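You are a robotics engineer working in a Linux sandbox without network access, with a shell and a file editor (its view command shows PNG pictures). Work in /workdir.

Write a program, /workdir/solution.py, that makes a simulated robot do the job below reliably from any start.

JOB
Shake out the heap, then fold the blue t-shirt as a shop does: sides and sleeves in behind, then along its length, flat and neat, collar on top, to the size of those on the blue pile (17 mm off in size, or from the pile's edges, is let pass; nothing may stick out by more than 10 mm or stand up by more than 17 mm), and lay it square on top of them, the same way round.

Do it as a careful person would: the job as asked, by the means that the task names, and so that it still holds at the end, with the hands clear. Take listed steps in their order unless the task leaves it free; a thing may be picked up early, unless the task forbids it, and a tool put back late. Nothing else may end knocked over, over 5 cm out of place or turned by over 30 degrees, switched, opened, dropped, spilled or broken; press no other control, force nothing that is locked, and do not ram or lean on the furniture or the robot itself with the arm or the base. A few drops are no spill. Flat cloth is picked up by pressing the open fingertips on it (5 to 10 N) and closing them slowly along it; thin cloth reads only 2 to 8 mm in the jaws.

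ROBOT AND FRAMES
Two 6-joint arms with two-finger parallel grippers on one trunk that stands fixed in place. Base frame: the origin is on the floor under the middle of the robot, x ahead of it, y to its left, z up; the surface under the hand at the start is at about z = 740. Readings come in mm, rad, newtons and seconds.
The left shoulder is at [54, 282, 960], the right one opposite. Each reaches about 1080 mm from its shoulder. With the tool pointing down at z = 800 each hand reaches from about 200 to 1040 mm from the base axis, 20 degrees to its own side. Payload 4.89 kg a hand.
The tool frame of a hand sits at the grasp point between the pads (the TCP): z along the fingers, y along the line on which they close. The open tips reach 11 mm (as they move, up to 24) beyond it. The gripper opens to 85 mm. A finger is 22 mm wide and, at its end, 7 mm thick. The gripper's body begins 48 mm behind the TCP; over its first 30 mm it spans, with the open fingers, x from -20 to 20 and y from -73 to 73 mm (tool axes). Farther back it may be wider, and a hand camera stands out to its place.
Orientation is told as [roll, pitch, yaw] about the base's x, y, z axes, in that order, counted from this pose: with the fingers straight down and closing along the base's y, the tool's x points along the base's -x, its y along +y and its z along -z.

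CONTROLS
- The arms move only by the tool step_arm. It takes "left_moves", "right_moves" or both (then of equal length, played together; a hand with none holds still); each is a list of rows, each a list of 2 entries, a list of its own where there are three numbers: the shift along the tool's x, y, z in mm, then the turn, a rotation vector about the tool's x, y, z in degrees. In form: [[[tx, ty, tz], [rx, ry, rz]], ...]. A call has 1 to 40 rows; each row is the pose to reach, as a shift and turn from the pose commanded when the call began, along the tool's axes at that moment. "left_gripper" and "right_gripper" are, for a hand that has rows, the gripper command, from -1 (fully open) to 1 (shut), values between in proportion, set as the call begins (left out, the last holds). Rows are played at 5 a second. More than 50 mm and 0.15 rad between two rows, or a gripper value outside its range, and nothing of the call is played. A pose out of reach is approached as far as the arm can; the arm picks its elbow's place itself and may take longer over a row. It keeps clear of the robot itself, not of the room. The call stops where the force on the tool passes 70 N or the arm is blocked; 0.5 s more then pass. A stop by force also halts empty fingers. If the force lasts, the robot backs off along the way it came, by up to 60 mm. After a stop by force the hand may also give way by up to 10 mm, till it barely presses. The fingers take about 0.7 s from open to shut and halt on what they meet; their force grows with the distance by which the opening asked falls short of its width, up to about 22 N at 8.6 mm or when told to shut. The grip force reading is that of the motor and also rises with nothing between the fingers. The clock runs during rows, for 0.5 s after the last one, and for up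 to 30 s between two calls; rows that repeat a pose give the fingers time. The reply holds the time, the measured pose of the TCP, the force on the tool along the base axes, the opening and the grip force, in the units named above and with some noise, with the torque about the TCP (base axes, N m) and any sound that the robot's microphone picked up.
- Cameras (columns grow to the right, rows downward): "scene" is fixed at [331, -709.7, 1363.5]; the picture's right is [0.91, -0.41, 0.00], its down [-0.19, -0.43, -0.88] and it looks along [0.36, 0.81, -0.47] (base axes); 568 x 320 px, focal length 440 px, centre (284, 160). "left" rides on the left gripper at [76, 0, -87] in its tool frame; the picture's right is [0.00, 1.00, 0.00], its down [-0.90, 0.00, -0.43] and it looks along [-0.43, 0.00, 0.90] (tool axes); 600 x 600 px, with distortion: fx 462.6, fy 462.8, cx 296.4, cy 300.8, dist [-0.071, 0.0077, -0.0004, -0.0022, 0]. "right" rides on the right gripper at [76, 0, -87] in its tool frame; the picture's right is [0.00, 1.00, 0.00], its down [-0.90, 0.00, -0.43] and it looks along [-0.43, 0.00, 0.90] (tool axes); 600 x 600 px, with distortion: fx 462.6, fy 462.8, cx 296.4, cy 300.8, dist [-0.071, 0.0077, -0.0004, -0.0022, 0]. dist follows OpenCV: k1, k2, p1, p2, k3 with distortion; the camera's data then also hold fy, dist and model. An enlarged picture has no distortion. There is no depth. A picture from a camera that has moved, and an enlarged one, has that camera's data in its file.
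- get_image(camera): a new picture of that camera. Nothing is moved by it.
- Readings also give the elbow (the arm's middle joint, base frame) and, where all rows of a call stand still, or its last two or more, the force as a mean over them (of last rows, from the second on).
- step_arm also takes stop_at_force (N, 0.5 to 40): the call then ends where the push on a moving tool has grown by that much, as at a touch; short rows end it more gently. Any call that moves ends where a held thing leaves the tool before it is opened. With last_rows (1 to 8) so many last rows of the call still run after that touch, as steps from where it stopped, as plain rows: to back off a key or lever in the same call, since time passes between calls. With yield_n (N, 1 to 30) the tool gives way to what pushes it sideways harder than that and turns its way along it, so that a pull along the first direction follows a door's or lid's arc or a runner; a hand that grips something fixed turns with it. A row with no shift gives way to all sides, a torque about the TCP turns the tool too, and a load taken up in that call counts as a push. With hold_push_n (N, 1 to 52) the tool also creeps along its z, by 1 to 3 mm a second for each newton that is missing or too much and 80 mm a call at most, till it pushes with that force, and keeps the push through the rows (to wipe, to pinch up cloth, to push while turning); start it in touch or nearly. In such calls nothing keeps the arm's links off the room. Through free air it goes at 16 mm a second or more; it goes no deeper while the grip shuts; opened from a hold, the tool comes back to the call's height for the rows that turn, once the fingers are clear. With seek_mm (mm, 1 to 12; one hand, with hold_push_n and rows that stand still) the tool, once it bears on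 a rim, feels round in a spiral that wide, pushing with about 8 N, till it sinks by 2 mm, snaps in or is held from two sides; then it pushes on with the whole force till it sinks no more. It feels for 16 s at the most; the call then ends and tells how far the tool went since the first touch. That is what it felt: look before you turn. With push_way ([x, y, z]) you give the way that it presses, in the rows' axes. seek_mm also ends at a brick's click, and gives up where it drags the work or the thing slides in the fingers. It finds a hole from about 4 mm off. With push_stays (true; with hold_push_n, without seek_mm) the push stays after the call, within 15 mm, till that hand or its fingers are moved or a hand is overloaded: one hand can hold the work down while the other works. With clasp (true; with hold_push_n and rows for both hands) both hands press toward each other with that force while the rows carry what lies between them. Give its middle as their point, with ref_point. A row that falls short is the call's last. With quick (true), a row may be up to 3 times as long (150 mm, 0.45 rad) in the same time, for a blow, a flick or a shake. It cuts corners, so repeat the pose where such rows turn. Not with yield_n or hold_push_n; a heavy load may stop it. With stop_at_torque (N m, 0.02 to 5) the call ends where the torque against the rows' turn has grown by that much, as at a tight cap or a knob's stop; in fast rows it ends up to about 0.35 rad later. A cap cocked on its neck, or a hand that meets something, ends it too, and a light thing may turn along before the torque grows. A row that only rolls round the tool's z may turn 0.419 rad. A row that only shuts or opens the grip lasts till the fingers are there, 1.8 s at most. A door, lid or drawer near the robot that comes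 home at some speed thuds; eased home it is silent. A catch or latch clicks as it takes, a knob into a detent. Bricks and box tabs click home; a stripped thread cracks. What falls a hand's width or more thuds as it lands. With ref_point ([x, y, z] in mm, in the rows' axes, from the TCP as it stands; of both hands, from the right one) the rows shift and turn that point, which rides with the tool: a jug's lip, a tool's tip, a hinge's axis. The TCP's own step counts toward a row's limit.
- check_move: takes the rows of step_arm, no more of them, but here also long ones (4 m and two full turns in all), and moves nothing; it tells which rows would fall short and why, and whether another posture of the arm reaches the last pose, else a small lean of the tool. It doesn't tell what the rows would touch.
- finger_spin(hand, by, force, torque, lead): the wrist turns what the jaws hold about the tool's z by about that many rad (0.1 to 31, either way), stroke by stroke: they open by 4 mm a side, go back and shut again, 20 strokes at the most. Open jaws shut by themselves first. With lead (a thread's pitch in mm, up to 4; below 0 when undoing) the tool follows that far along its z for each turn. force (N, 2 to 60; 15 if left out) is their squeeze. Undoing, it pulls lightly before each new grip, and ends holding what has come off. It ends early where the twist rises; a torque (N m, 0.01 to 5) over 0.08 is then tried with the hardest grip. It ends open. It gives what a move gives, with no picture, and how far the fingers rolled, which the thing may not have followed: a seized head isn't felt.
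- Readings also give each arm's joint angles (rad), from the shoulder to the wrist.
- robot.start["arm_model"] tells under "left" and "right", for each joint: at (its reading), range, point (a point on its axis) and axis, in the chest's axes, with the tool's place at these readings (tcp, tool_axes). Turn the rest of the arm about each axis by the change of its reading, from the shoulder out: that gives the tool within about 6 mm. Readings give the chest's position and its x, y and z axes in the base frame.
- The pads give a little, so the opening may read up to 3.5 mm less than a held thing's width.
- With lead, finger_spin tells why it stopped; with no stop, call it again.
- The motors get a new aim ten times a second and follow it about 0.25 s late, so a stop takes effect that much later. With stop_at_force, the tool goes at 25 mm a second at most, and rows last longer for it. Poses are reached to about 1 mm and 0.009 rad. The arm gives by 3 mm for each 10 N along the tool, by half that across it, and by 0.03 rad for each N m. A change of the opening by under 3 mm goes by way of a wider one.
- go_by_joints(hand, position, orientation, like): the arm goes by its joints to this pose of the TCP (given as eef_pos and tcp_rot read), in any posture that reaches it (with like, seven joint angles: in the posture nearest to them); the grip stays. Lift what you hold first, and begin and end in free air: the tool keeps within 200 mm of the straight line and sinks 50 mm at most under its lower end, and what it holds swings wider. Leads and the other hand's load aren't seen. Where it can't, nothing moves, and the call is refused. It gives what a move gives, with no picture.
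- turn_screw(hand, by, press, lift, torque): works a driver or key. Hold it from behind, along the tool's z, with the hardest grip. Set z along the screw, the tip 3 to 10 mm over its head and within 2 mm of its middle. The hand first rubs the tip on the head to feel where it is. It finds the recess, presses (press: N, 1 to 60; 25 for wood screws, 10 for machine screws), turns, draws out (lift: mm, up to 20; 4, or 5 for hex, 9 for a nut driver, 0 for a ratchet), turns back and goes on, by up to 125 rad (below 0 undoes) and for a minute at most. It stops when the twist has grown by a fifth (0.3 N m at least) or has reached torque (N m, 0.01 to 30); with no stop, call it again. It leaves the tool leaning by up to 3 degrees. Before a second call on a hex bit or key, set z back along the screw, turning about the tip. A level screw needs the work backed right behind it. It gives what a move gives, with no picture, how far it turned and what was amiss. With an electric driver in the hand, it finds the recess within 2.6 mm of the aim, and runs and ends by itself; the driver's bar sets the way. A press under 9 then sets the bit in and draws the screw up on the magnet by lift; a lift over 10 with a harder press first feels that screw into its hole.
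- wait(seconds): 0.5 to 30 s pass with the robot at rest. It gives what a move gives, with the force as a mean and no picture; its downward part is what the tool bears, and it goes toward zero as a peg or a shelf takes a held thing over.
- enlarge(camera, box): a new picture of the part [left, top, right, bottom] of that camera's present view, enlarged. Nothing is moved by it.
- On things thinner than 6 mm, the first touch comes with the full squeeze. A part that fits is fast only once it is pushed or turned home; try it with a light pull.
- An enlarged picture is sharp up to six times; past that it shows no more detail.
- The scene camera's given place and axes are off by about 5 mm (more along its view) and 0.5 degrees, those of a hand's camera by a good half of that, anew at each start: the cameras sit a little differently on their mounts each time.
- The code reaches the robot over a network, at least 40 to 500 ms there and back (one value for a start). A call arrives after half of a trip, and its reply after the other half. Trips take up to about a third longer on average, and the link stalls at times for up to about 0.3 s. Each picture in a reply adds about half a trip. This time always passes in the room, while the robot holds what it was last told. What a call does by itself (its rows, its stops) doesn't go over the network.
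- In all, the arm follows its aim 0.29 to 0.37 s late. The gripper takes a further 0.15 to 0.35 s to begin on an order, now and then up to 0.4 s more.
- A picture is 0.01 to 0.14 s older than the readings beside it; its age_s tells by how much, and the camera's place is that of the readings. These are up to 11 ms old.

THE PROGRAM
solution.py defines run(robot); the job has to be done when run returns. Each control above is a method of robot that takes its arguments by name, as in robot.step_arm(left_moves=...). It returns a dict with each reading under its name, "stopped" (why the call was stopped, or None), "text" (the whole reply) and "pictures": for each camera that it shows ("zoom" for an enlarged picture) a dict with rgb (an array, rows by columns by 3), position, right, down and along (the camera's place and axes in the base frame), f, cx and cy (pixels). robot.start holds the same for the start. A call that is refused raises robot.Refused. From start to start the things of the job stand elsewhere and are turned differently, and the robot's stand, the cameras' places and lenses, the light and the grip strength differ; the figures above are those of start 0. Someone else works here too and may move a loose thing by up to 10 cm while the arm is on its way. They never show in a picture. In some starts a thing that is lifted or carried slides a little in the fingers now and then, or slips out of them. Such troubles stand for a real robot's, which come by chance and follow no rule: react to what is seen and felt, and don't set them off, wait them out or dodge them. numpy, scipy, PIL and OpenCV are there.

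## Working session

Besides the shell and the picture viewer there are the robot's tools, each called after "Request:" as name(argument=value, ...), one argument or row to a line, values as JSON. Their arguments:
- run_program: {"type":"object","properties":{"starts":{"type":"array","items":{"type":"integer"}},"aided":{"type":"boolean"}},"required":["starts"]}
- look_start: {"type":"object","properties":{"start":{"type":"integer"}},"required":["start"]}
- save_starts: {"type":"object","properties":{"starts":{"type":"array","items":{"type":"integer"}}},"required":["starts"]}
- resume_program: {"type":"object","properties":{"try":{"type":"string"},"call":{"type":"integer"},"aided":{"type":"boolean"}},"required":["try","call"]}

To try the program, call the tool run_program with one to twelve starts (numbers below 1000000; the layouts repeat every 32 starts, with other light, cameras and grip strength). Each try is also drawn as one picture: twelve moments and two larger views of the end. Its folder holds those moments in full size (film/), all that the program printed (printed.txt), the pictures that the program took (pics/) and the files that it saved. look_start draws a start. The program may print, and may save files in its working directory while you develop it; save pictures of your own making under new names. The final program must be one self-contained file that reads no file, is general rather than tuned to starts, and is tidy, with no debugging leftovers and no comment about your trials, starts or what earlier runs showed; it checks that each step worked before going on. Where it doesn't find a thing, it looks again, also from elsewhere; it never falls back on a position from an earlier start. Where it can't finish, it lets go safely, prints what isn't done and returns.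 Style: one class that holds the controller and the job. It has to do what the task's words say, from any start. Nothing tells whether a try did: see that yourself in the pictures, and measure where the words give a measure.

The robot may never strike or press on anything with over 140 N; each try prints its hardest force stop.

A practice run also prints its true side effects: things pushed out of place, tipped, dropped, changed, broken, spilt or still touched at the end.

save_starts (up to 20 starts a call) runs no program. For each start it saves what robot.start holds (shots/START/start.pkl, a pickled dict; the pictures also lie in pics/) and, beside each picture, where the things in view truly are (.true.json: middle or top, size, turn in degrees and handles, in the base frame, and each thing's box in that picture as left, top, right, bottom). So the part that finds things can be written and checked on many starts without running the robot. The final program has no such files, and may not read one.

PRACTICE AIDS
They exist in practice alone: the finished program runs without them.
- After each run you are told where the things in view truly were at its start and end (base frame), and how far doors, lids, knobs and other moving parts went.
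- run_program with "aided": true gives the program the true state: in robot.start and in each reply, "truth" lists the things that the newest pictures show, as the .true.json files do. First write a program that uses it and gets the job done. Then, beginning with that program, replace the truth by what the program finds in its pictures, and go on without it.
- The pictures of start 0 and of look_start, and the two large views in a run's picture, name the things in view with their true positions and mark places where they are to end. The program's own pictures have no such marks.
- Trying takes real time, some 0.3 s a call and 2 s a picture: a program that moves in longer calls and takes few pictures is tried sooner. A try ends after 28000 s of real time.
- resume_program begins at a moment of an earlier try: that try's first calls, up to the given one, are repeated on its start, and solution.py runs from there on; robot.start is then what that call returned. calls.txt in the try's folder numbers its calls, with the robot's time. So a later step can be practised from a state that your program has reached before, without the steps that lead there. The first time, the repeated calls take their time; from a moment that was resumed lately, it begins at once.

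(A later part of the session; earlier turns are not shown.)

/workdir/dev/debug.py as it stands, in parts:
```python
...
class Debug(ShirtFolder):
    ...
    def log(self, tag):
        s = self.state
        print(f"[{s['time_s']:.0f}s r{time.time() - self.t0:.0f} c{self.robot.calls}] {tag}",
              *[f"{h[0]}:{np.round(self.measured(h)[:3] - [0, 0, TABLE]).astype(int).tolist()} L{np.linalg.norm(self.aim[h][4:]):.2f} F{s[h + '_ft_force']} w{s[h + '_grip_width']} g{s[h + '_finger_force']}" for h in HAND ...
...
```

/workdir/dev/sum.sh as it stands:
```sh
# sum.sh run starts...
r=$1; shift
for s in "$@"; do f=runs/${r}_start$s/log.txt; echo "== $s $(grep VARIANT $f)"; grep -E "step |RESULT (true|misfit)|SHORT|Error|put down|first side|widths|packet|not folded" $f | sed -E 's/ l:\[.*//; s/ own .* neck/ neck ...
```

```bash
cd /workdir; bash dev/sum.sh 030 16 17 18 19 20 21 22 23 24 25 26 27; grep -h "clings" runs/030_start*/log.txt | sort | uniq -c | sort -rn | head -20
```

```text
== 16 
 65s c28 tips; 112s c49 hem; 152s c68 sleeves; 198s c87 shoulders; 238s c106 sleeves; 284s c125 shoulders; first side [81.4 98.0] 5.1; widths [161.1 177.2] 5.0; packet 212.0 212.0 212.7 width 176.3 1.2 0.9; RESULT misfit [7.8 3.2 ] 1.2 excess -5.8 collar 2.7;
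== 17 
 62s c27 tips; 101s c47 hem; 136s c65 sleeves; 176s c84 shoulders; first side [83.5 90.7 ] 2.9; widths [168.0 187.3] 3.9; packet 222.1 223.2 222.1 width 196.1 2.6 0.8; RESULT misfit [ 6.1 17.0] 0.4 excess 6.8 collar -12.9; RESULT misfit [-6.6 -5.6] 1.9 excess 9.4 collar -1.7; 468s c236 again; 518s c258 cuffs; 558s c278 hem; 590s c295 sleeves; 631s c314 shoulders; first side [81.9 91.9] 5.0; widths [168.7 187.3 ] 4.7; packet 215.1 215.1 219.9 width 198.3 2.5 0.8; RESULT misfit [13.0 2.7] -3.1 excess -1.4 collar -9.2;
== 18 
 61s c27 tips; 102s c46 hem; 134s c63 sleeves; 175s c82 shoulders; first side [ 87.6 104.8 ] 9.9; widths [160.3 185.3] 9.7; packet 212.5 212.5 215.1 width 188.5 1.7 0.8; RESULT misfit [2.2 4.8] 1.4 excess 4.5 collar 2.9; 410s c201 again; 459s c224 cuffs; 500s c244 hem; 534s c260 sleeves; 576s c279 shoulders; first side [80.6 97.0] 5.8; widths [161.7 183.5] 6.1; packet 213.3 213.3 220.4 width 188.4 1.4 0.8; RESULT misfit [-6.2 7.8] 2.4 excess -5.0 collar 1.6;
== 19 
 64s c28 tips; 126s c53 tips; 179s c76 tips;[210s r1937 c87] put down; 228s c96 one tip; 284s c121 tips; 342s c145 tips; 391s c165 hem;[413s r3865 c174] put down; 431s c183 one tip; 489s c208 tips; 548s c232 tips; 598s c252 hem; 639s c270 sleeves; 689s c289 shoulders; 730s c307 sleeves; 780s c326 shoulders;
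== 20 
 63s c28 tips; 106s c48 hem; 157s c69 shoulders; first side [72.2 87.8] 5.0; widths [168.7 183.4] 5.1; packet 214.4 214.4 217.8 width 185.2 1.6 0.8; RESULT misfit [2.0 4.4] 4.3 excess -8.0 collar -4.8;
== 21 
 62s c28 tips; 100s c48 hem; 140s c67 shoulders; first side [80.7 88.6] 4.1; widths [168.6 187.8] 3.1; packet 213.0 213.0 213.6 width 188.1 1.5 0.9; RESULT misfit [-1.0 5.5] 0.6 excess -6.3 collar -5.5;
== 22 
 63s c27 tips; 102s c47 hem; 137s c65 sleeves; 186s c86 shoulders; first side [82.7 93.1] 2.7; widths [157.2 187.3 ] 4.7; packet 220.3 222.8 220.3 width 184.4 4.1 0.9; RESULT misfit [21.2 -0.5] -1.5 excess 5.2 collar -5.5; RESULT misfit [-0.8 2.5] -2.6 excess -3.3 collar -6.0;
== 23 
 62s c28 tips; 122s c53 tips; 179s c78 tips;[209s r2188 c90] put down; 227s c99 one tip; 283s c124 tips; 332s c147 tips; 390s c172 tips;[412s r4369 c181] put down; 430s c190 one tip; 482s c214 tips; 536s c238 tips; 584s c261 tips; SHORT c 273 None ['left hand out of reach, approached as far as the arm can: row 11 (row 11: joint 3 at its end (1 is at the shoulder); short by 1; SHORT c 274 None ['left hand out of reach, approached as far as the arm can: row 1 (row 1: joint 3 at its end (1 is at the shoulder); short by 9.0;[616s r5865 c274] put down; 631s c280 hem; 681s c303 tips; 731s c326 tips; 783s c349 tips;
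== 24 
 62s c28 tips; 105s c48 hem; 153s c67 shoulders; 202s c86 shoulders; 272s c126 sleeves; 327s c147 shoulders; 368s c166 hem; 404s c184 sleeves; 449s c203 shoulders; 490s c222 hem; 550s c243 shoulders; 609s c278 sleeves; 645s c294 shoulders; first side [80.6 94.6] 6.7; widths [158.9 184.3] 6.7; packet 213.3 213.3 224.0 width 194.8 2.4 0.8; RESULT misfit [-2.2 9.7] 2.2 excess -2.6 collar 4.2;
== 25 
 60s c25 tips; 102s c45 hem; 139s c63 sleeves; 182s c83 shoulders; first side [81.5 87.1] 4.1; widths [165.1 177.7] 4.0; packet 210.5 210.5 213.9 width 184.3 1.6 0.8; RESULT misfit [-6.2 0. ] -0.9 excess -6.8 collar -7.4;
== 26 
 58s c25 tips; 103s c44 hem; 148s c65 hem; 201s c89 tips; 246s c111 tips; 295s c130 hem; 332s c148 sleeves; 379s c167 shoulders; 424s c186 hem; 461s c204 sleeves; 510s c224 shoulders; 565s c245 shoulders; 611s c265 hem; 660s c284 shoulders; 696s c300 sleeves; 746s c319 shoulders;
== 27 
 65s c28 tips; 106s c48 hem; 145s c66 sleeves; 215s c105 shoulders; 251s c123 sleeves; 321s c161 shoulders; 363s c181 hem; 429s c217 shoulders; first side [72.7 90.3] 6.0; widths [167.7 184.6] 6.1; packet 216.4 226.4 216.4 width 185.7 1.2 0.9; RESULT misfit [3.1 2. ] 1.9 excess -7.2 collar -0.6;
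    175     clings right 0 0
    106     clings left 0 0
      2     clings left 0 16
      1     clings right 0 86
      1     clings right 0 73
      1     clings right 0 115
      1     clings right 0 11
      1     clings right 0 102
      1     clings left 685 0
      1     clings left 670 0
      1     clings left 626 0
      1     clings left 624 0
      1     clings left 4 0
      1     clings left 341 0
      1     clings left 1 0
      1     clings left 0 99
      1     clings left 0 988
      1     clings left 0 987
      1     clings left 0 982
      1     clings left 0 976
```

```bash
cd /workdir && cat > dev/fin.py <<'EOF'
import re,cv2,numpy as np,sys
run=sys.argv[1]; size=int(sys.argv[2]); ims=[]
for s in sys.argv[3:]:
    L=open(f'runs/{run}_start{s}/log.txt').read().split('\n'); last=None; sel=[]
    for l in L:
        m=re.match(r'\s+view (\d+)',l)
        if m: last=int(m.group(1))
        if 'RESULT misfit' in l: sel.append(last)
    for k in sel:
        im=cv2.imread(f'runs/{run}_start{s}/top{k:02d}.png'); h=150
        im=cv2.resize(im[300-h:300+h,300-h:300+h],(size,size),interpolation=cv2.INTER_CUBIC)
        c=size//2; im=np.uint8(np.clip(im*(150/np.median(im[c-100:c+100,c-100:c+100,0])),0,255))
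        cv2.putText(im,f'{s}:{k}'+(' end' if k==sel[-1] else ''),(3,14),0,0.5,(0,255,255),1); ims.append(im)
n=5
while len(ims)%n: ims.append(ims[0]*0)
cv2.imwrite('view/m.png',np.vstack([np.hstack(ims[i:i+n]) for i in range(0,len(ims),n)]))
EOF
python3 dev/fin.py 030 360 16 17 18 20 21 22 24 25 27; grep -H "RESULT edges" runs/030_start*/log.txt | sed -E 's/\.([0-9])[0-9]+/.\1/g' | cut -c10-; cat dev/strip.py
```

```text
start16/log.txt:    RESULT edges [8.9 3.2 ] [ 1.1 -8.9] bulge 4.1 proud 8.9 width 176.3
start17/log.txt:    RESULT edges [12.4 17.0] [ 6.2 -1.1] bulge 5.8 proud 22.8 width 197.8
start17/log.txt:    RESULT edges [ 5.8 10.8] [12.4 16.5] bulge 9.1 proud 20.0 width 209.4
start17/log.txt:    RESULT edges [14.5  6.8] [1.5 4.1] bulge 5.0 proud 14.5 width 192.9
start18/log.txt:    RESULT edges [10.1  4.8] [ 7.9  -0.3] bulge 14.5 proud 19.3 width 186.5
start18/log.txt:    RESULT edges [1.8 7.8] [ 8.0 -3.8] bulge 4.9 proud 10.8 width 185.9
start20/log.txt:    RESULT edges [3.7 4.8] [1.6 0.4] bulge 2.0 proud 6.4 width 187.2
start21/log.txt:    RESULT edges [3.7 5.5] [ 4.7 -0.7] bulge 3.6 proud 9.1 width 186.8
start22/log.txt:    RESULT edges [21.2  2.5] [-3.4  3.0] bulge 3.7 proud 21.2 width 187.6
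start22/log.txt:    RESULT edges [1.5 8.0] [2.4 5.4] bulge 5.4 proud 12.6 width 195.5
start24/log.txt:    RESULT edges [3.3  9.7] [ 5.5 -5.7] bulge 5.7 proud 13.3 width 185.9
start25/log.txt:    RESULT edges [-6.5 -0.9] [ 6.2 -0.6] bulge 3.2 proud 8.7 width 180.3
start27/log.txt:    RESULT edges [6.4 2.  ] [ 3.2 -5.5] bulge 2.7 proud 6.4 width 178.4
import sys,cv2,glob,numpy as np
# strip.py out size first last run starts...   (rows of top views, cropped; negative = from the end)
out,size,a,b,run=sys.argv[1],int(sys.argv[2]),int(sys.argv[3]),int(sys.argv[4]),sys.argv[5]
rows=[]
for s in sys.argv[6:]:
    fs=sorted(glob.glob(f'runs/{run}_start{s}/top*.png'))[a:b or None]; row=[]
    for f in fs:
        im=cv2.imread(f); g=im.astype(int); m=np.uint8((g[...,0]>1.15*g[...,2]+3))
        n,l,st,_=cv2.connectedComponentsWithStats(m); k=1+st[1:,4].argmax()
        h=int(min(300,max(150,max(st[k,2:4])/2+22)))
        im=cv2.resize(im[300-h:300+h,300-h:300+h],(size,size),interpolation=cv2.INTER_AREA if 2*h>size else cv2.INTER_CUBIC)
        im=np.uint8(np.clip(im*(150/max(60,np.median(g[...,0][l==k]))),0,255))
        cv2.putText(im,f'{s}:{f[-6:-4]}',(3,14),0,0.5,(0,255,255),1); row.append(im)
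    rows.append(row)
if max(map(len,rows))==1: rows=[[r[0] for r in rows[i:i+4]] for i in range(0,len(rows),4)]
n=max(map(len,rows))
cv2.imwrite(out,np.vstack([np.hstack(r+[np.zeros((size,size,3),'u1')]*(n-len(r))) for r in rows]))
```

View /workdir/view/m.png

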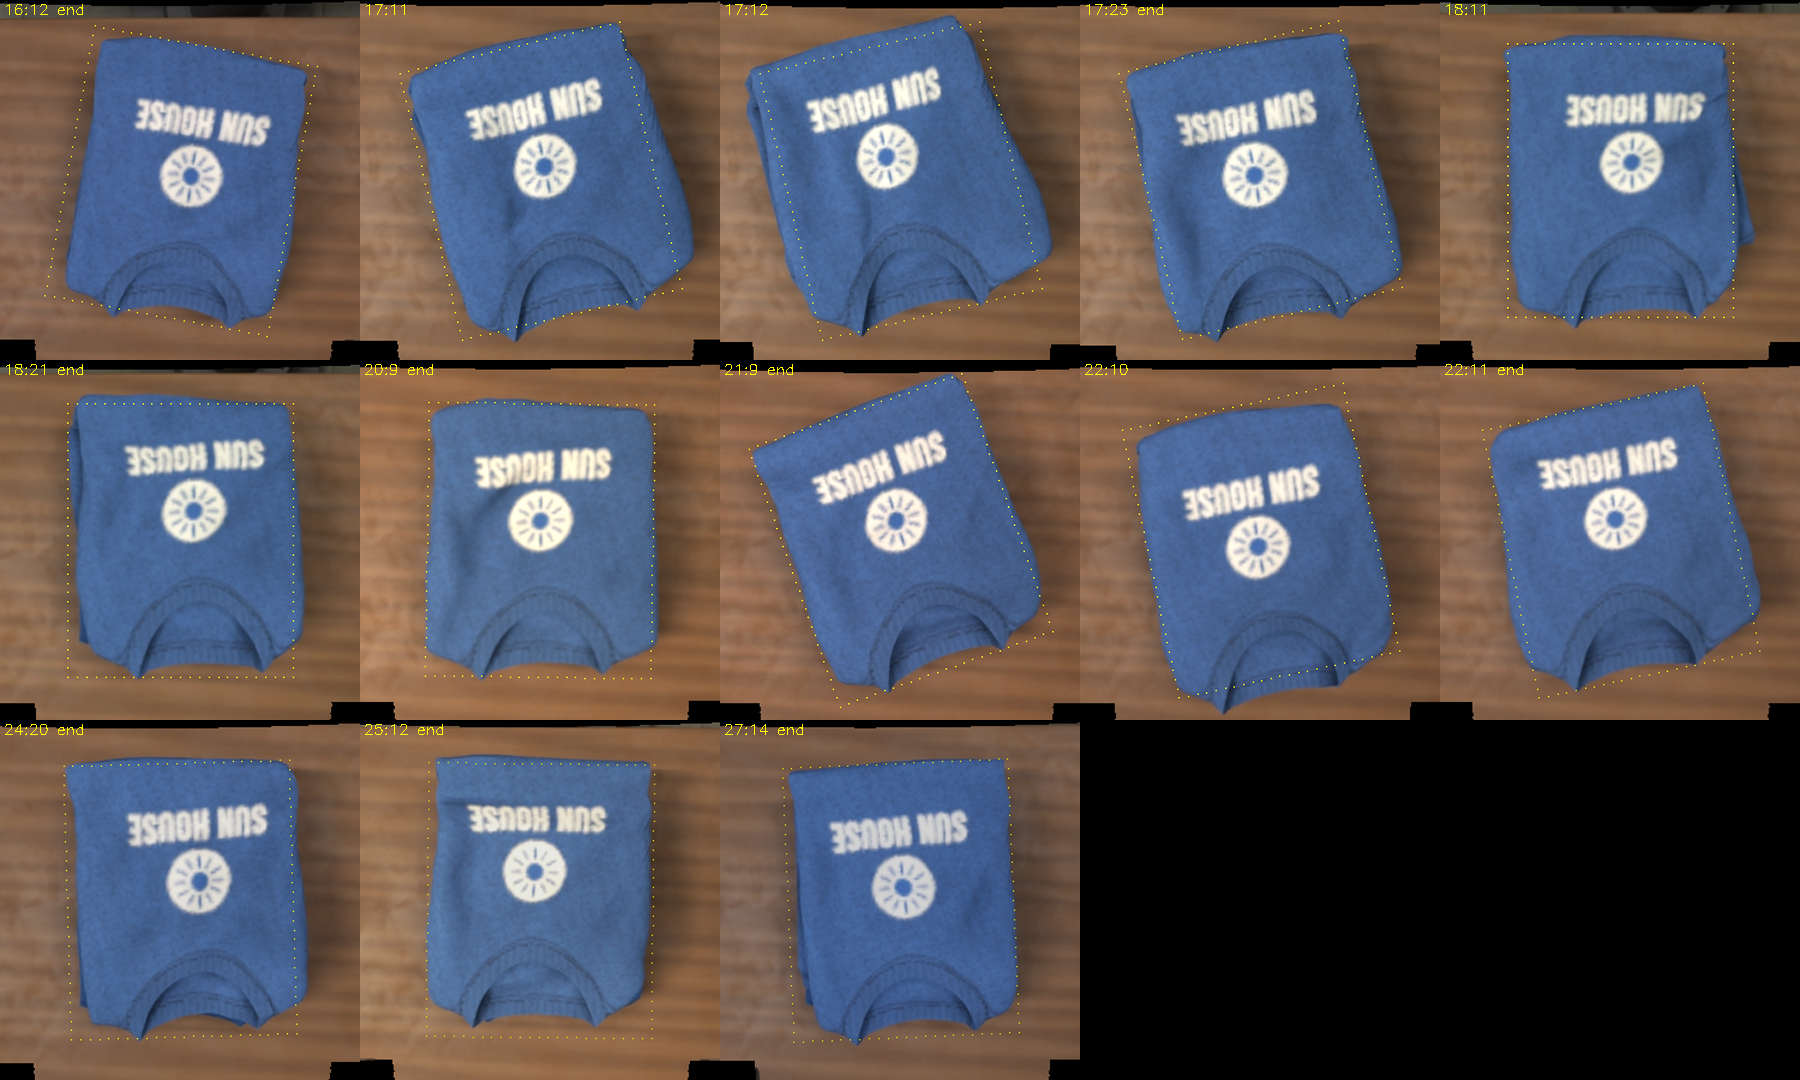

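```bash
cd /workdir && cat > dev/grid.py <<'EOF'
import sys,cv2,glob,re,numpy as np
# grid.py size cols run start [first last]: top views labelled with the step before
size,cols,run,s=int(sys.argv[1]),int(sys.argv[2]),sys.argv[3],sys.argv[4]
a,b=(int(sys.argv[5]),int(sys.argv[6])) if len(sys.argv)>5 else (1,99)
lab={};last=''
for l in open(f'runs/{run}_start{s}/log.txt'):
    m=re.search(r'\] step ([a-z ]+?) l:',l)
    if m: last=m[1]
    m=re.match(r'\s+view (\d+)',l)
    if m: lab[int(m[1])]=last; last='-'
ims=[]
for k in sorted(lab):
    if not a<=k<=b: continue
    im=cv2.imread(f'runs/{run}_start{s}/top{k:02d}.png'); g=im.astype(int); m=g[...,0]>1.15*g[...,2]+3
    im=cv2.resize(im,(size,size),interpolation=cv2.INTER_AREA); im=np.uint8(np.clip(im*(160/max(60,np.median(g[...,0][m]))),0,255))
    cv2.putText(im,f'{s}:{k} {lab[k]}',(3,14),0,0.5,(0,255,255),1); ims.append(im)
while len(ims)%cols: ims.append(ims[0]*0)
cv2.imwrite(f'view/g{s}.png',np.vstack([np.hstack(ims[i:i+cols]) for i in range(0,len(ims),cols)]))
EOF
for s in 19 23 26; do python3 dev/grid.py 300 6 030 $s; grep "survey pile" runs/030_start$s/log.txt; done; python3 - <<'EOF'
import cv2,numpy as np
cv2.imwrite('/workdir/view/m.png',np.vstack([np.hstack([cv2.imread(f'/workdir/runs/030_start{s}/survey00.png') for s in r]) for r in ((19,23),(26,24))]))
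EOF
```

```text
    survey pile [ 457.73 -213.91] 5.92 shirt [761.01 -99.99] {'collar near': ([732.0, -428.0], -156), 'collar far': ([764.0, -436.0], -160), 'open': ([332.0, -532.0], 0)}
    survey pile [ 497.49 -112.91] 1.83 shirt [770.63 -87.01] {'collar near': ([780.0, -364.0], -160), 'collar far': ([812.0, -388.0], -168), 'open': ([380.0, -428.0], -8)}
    survey pile [ 412.53 -193.62] -6.51 shirt [733.89 -87.68] {'collar near': ([692.0, -428.0], -156), 'collar far': ([724.0, -444.0], -164), 'open': ([284.0, -524.0], 0)}
```

View /workdir/view/m.png

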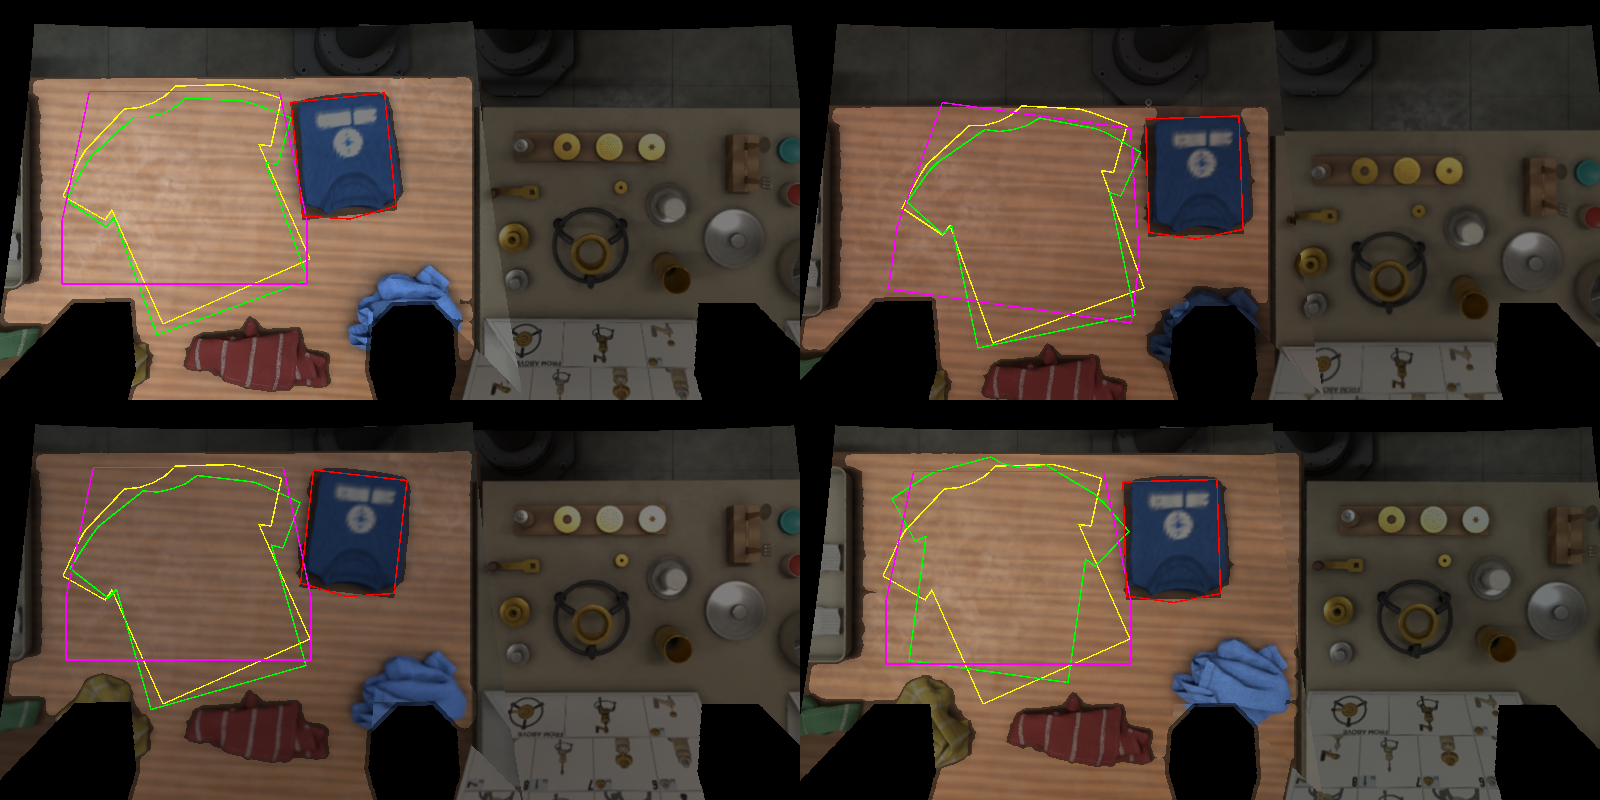

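View /workdir/view/g19.png

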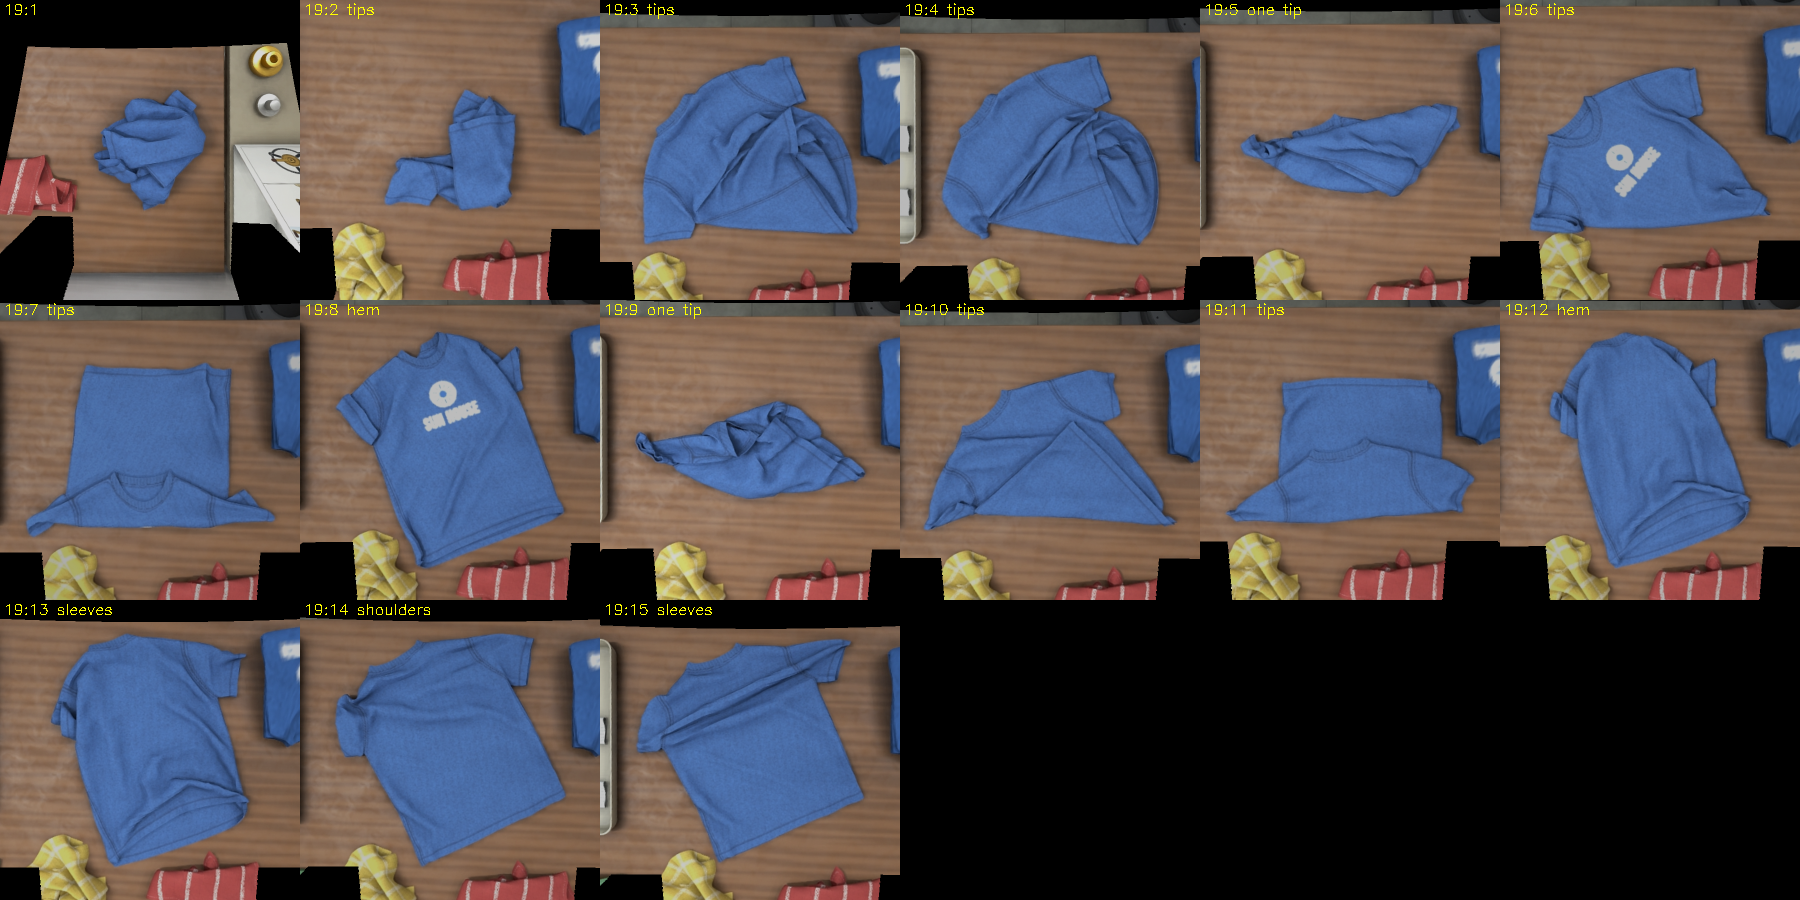

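View /workdir/view/g23.png

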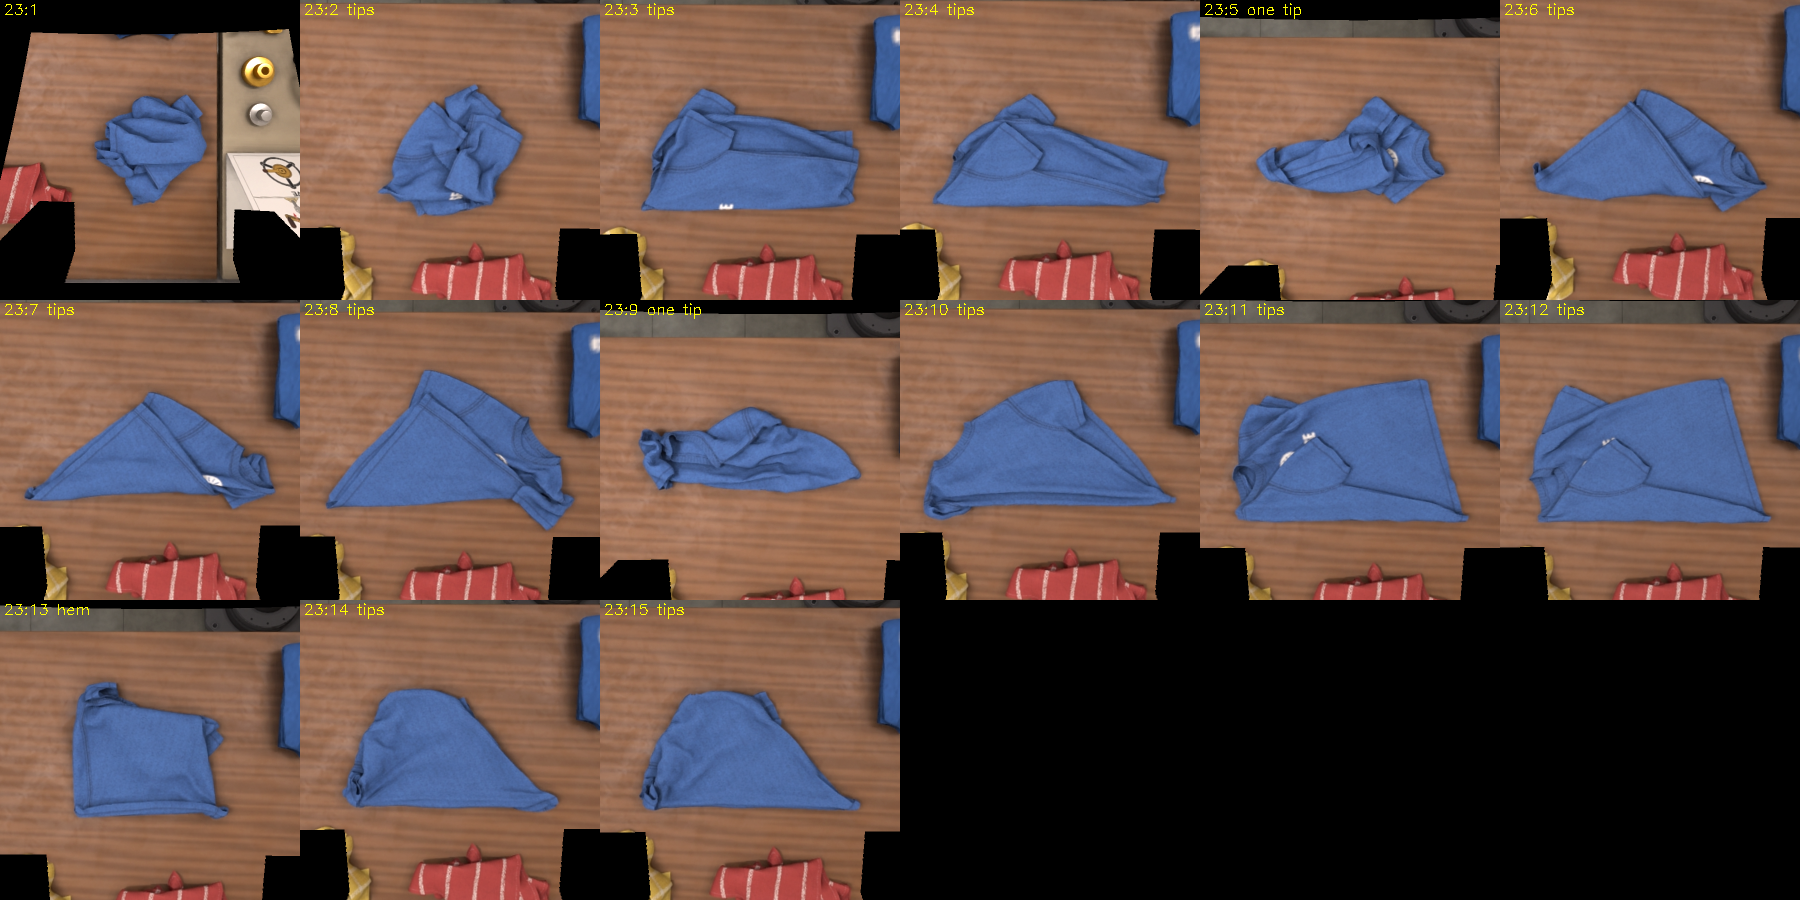

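View /workdir/view/g26.png

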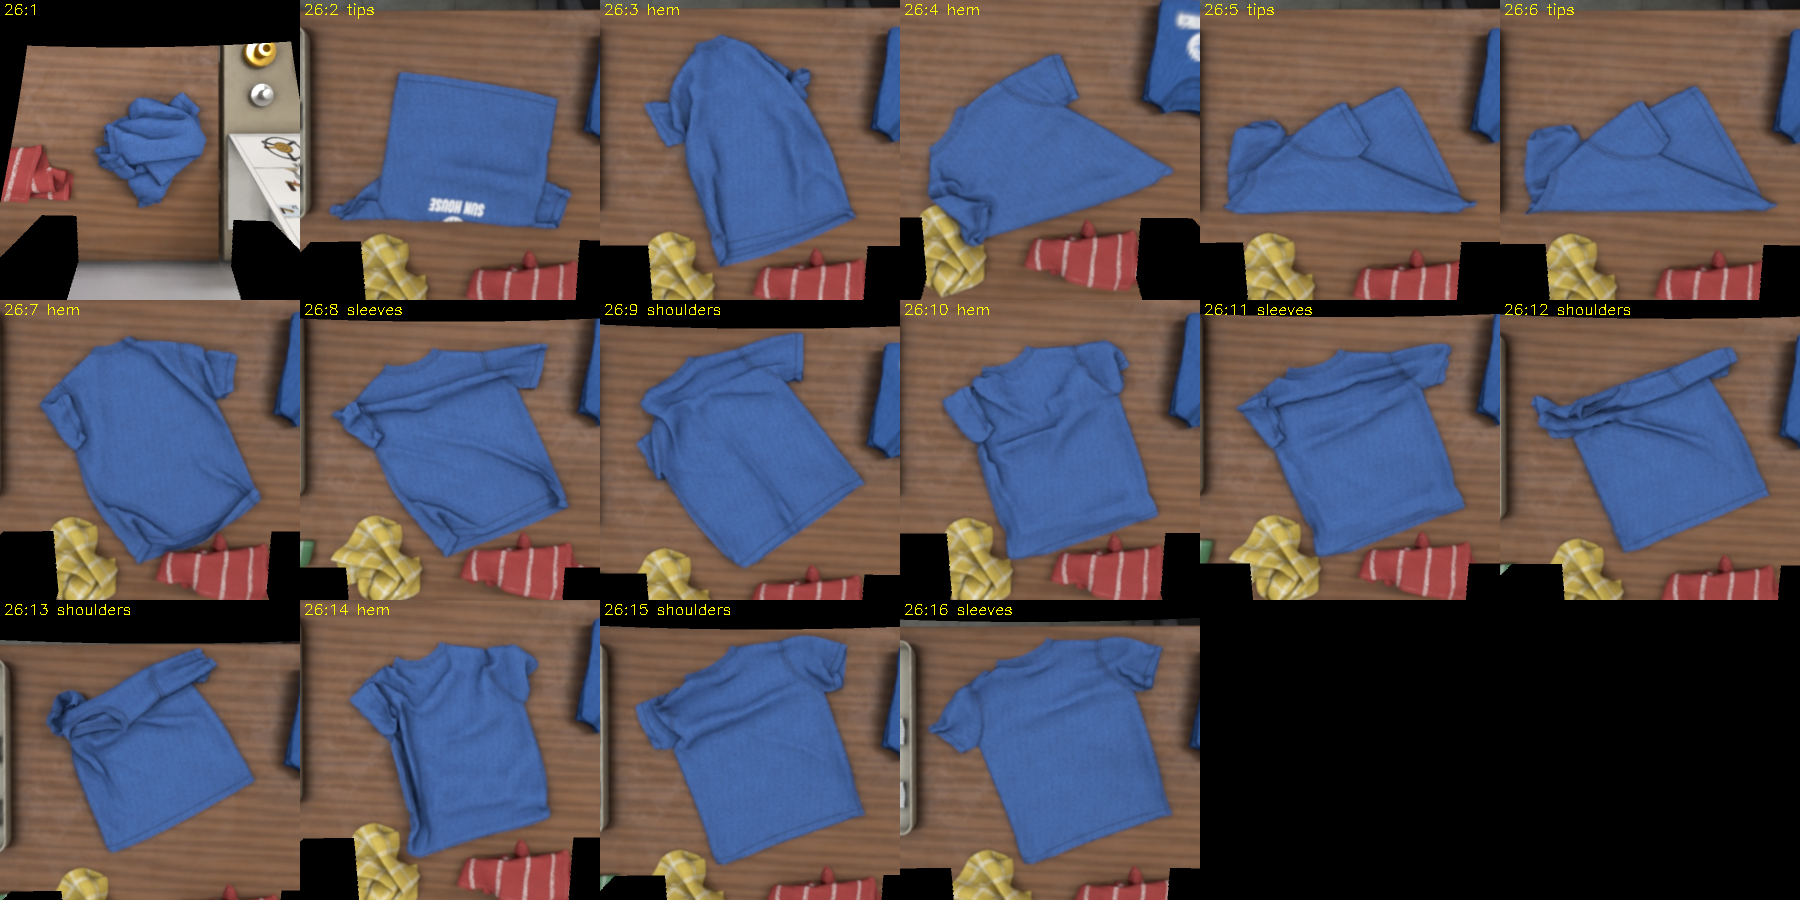

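```bash
cd /workdir && for s in 24 27; do python3 dev/grid.py 300 6 030 $s 1 18; done; for s in 19 23 26; do echo == $s; grep -vE "clings (left|right) 0 0|changed|^    view|survey" runs/030_start$s/log.txt | sed -E 's/ r[0-9]+ / /; s/\.([0-9][0-9])[0-9]+/.\1/g' | head -14 | cut -c1-200; done
```

```text
== 19
    fit 0 0
[29s c12] pinched l:[770, -6, 5] L0.01 F[0.0, 0.4, 6.4] w6.8 g10.0 r:[811, -200, 0] L0.01 F[0.3, 1.5, 5.7] w2.9 g27.8
[32s c14] pinched anew l:[770, -6, 5] L0.01 F[0.4, -1.1, 5.2] w5.5 g27.7 r:[811, -200, 0] L0.01 F[-0.4, -2.2, 7.6] w2.9 g28.0
[42s c16] taut 254 l:[434, -405, 516] L0.84 F[0.0, -2.7, -0.1] w5.3 g27.8 r:[434, -659, 520] L0.09 F[-0.5, 1.9, -0.4] w2.9 g28.1
[47s c19] taut 260 l:[433, -401, 515] L0.84 F[-0.1, -2.0, -0.5] w5.3 g27.2 r:[434, -661, 519] L0.09 F[-0.4, 1.4, -0.1] w2.9 g27.8
[56s c23] laid l:[690, -415, 14] L0.74 F[-1.7, 0.1, 2.2] w4.9 g28.0 r:[689, -649, 12] L0.00 F[-0.2, 0.7, 0.5] w2.9 g27.5
[64s c28] step tips l:[602, -402, 262] L0.70 F[0.1, -0.5, 0.4] w85.1 g0.0 r:[601, -630, 261] L0.60 F[0.3, 0.6, -0.7] w85.2 g0.0
    fit 0.15 0.39
[89s c37] pinched l:[548, -397, 2] L0.18 F[-0.7, 0.8, 6.6] w3.8 g6.8 r:[705, -632, 1] L0.00 F[-0.7, -1.9, 6.5] w3.1 g27.9
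[93s c39] pinched anew l:[548, -397, 2] L0.19 F[-1.8, 0.5, 6.3] w2.8 g24.1 r:[705, -632, 1] L0.00 F[-0.6, -1.3, 5.0] w3.1 g27.3
[103s c41] taut 449 l:[440, -309, 516] L0.72 F[-0.4, -2.4, -0.6] w2.8 g24.6 r:[441, -758, 518] L0.01 F[-0.6, 2.2, 0.3] w3.1 g28.0
[108s c44] taut 461 l:[440, -304, 517] L0.72 F[0.5, -3.1, -0.5] w2.8 g23.8 r:[440, -765, 517] L0.00 F[-0.7, 3.5, -0.5] w3.1 g28.1
[118s c48] laid l:[695, -311, 10] L0.32 F[0.7, -0.8, 0.6] w2.8 g24.5 r:[695, -751, 10] L0.00 F[-0.1, 0.9, 0.3] w3.1 g28.0
[126s c53] step tips l:[599, -323, 260] L0.60 F[0.1, -0.4, -0.5] w85.2 g0.0 r:[600, -726, 260] L0.60 F[0.6, 0.2, 0.5] w85.0 g0.0
== 23
    fit 0 0
[27s c12] pinched l:[826, 5, 6] L0.09 F[-0.2, 1.1, 5.9] w4.9 g34.8 r:[933, -117, 3] L0.10 F[0.4, 1.6, 7.4] w3.5 g6.1
[30s c14] pinched anew l:[826, 5, 6] L0.09 F[-0.4, 0.0, 5.8] w5.5 g34.8 r:[932, -117, 2] L0.11 F[1.3, -0.9, 5.7] w2.8 g34.6
[39s c16] taut 217 l:[496, -336, 517] L0.65 F[0.5, -1.9, -0.2] w4.1 g34.5 r:[468, -552, 517] L0.09 F[-0.2, 1.1, 0.2] w2.8 g34.8
[45s c19] taut 222 l:[496, -333, 517] L0.65 F[-0.9, -2.1, -0.1] w4.1 g34.9 r:[467, -553, 517] L0.09 F[0.9, 2.1, -0.7] w2.8 g34.7
[54s c23] laid l:[745, -379, 13] L0.84 F[-1.3, 0.2, 3.2] w4.1 g34.7 r:[719, -578, 12] L0.00 F[0.1, -1.2, 0.1] w2.8 g34.5
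[62s c28] step tips l:[601, -356, 261] L0.60 F[0.0, -0.8, -0.7] w85.1 g0.1 r:[600, -568, 261] L0.60 F[1.1, -0.2, -0.7] w85.3 g0.0
    fit 0.15 0.5
[87s c37] pinched l:[631, -325, 4] L0.16 F[-0.3, 0.0, 6.5] w4.4 g34.5 r:[736, -587, 0] L0.00 F[-0.7, -0.6, 4.6] w2.6 g7.8
[90s c39] pinched anew l:[631, -325, 4] L0.16 F[0.1, 1.1, 5.5] w4.4 g34.6 r:[736, -587, 0] L0.00 F[-0.6, 0.3, 6.2] w2.0 g35.0
[100s c41] taut 425 l:[490, -232, 516] L0.54 F[0.2, -2.6, -0.8] w4.4 g34.3 r:[488, -656, 518] L0.00 F[-0.5, 2.4, -1.3] w2.0 g34.6
[106s c44] taut 428 l:[489, -230, 517] L0.54 F[0.0, -2.2, -0.7] w4.4 g34.9 r:[487, -657, 518] L0.00 F[-0.4, 3.0, -0.8] w2.0 g34.9
[115s c48] laid l:[744, -241, 11] L0.24 F[-0.3, -1.1, 1.7] w4.0 g34.7 r:[744, -646, 9] L0.00 F[-0.8, -0.3, -0.4] w2.0 g34.5
    clings left 0 4
== 26
    fit 0 0
[19s c11] pinched l:[664, -28, 2] L0.00 F[-0.3, 0.2, 5.9] w2.9 g38.5 r:[770, -189, 2] L0.01 F[1.3, 0.4, 6.5] w2.8 g38.5
[32s c13] taut 475 l:[383, -288, 517] L0.74 F[0.4, -2.2, -1.3] w2.5 g39.2 r:[385, -763, 518] L0.09 F[0.4, 2.5, -0.2] w2.8 g38.5
[37s c16] taut 480 l:[382, -285, 518] L0.74 F[0.3, -3.9, -0.2] w2.5 g38.8 r:[385, -765, 519] L0.09 F[-0.7, 3.3, 0.0] w2.8 g38.8
[50s c20] laid l:[641, -294, 11] L0.12 F[-0.5, -4.1, -0.3] w2.5 g39.0 r:[639, -746, 10] L0.00 F[-0.4, 3.7, -0.3] w2.8 g38.6
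[58s c25] step tips l:[603, -318, 259] L0.60 F[0.3, 0.6, -0.3] w85.3 g0.2 r:[600, -720, 259] L0.60 F[1.5, 0.3, -0.4] w85.2 g0.0
    fit 0.38 1.0
    hem at (145, -145)
[75s c33] pinched l:[433, -358, 2] L0.01 F[1.6, 1.1, 7.5] w2.0 g39.0 r:[384, -645, 2] L0.01 F[1.3, 1.3, 4.8] w2.5 g38.5
[82s c35] taut 319 l:[314, -414, 481] L0.92 F[1.0, -2.7, -0.1] w1.6 g39.0 r:[427, -713, 485] L0.01 F[-0.9, 2.3, 0.4] w2.5 g39.4
[96s c39] laid l:[635, -304, 14] L0.12 F[2.7, -6.1, -0.3] w1.6 g38.6 r:[737, -589, 10] L0.00 F[-2.0, 6.0, 0.8] w2.5 g39.2
[103s c44] step hem l:[600, -307, 263] L0.60 F[0.3, 0.4, -0.5] w84.9 g0.1 r:[598, -582, 260] L0.60 F[0.1, 0.1, -0.5] w85.3 g0.1
    fit 0.5 0.59
    as laid True
```

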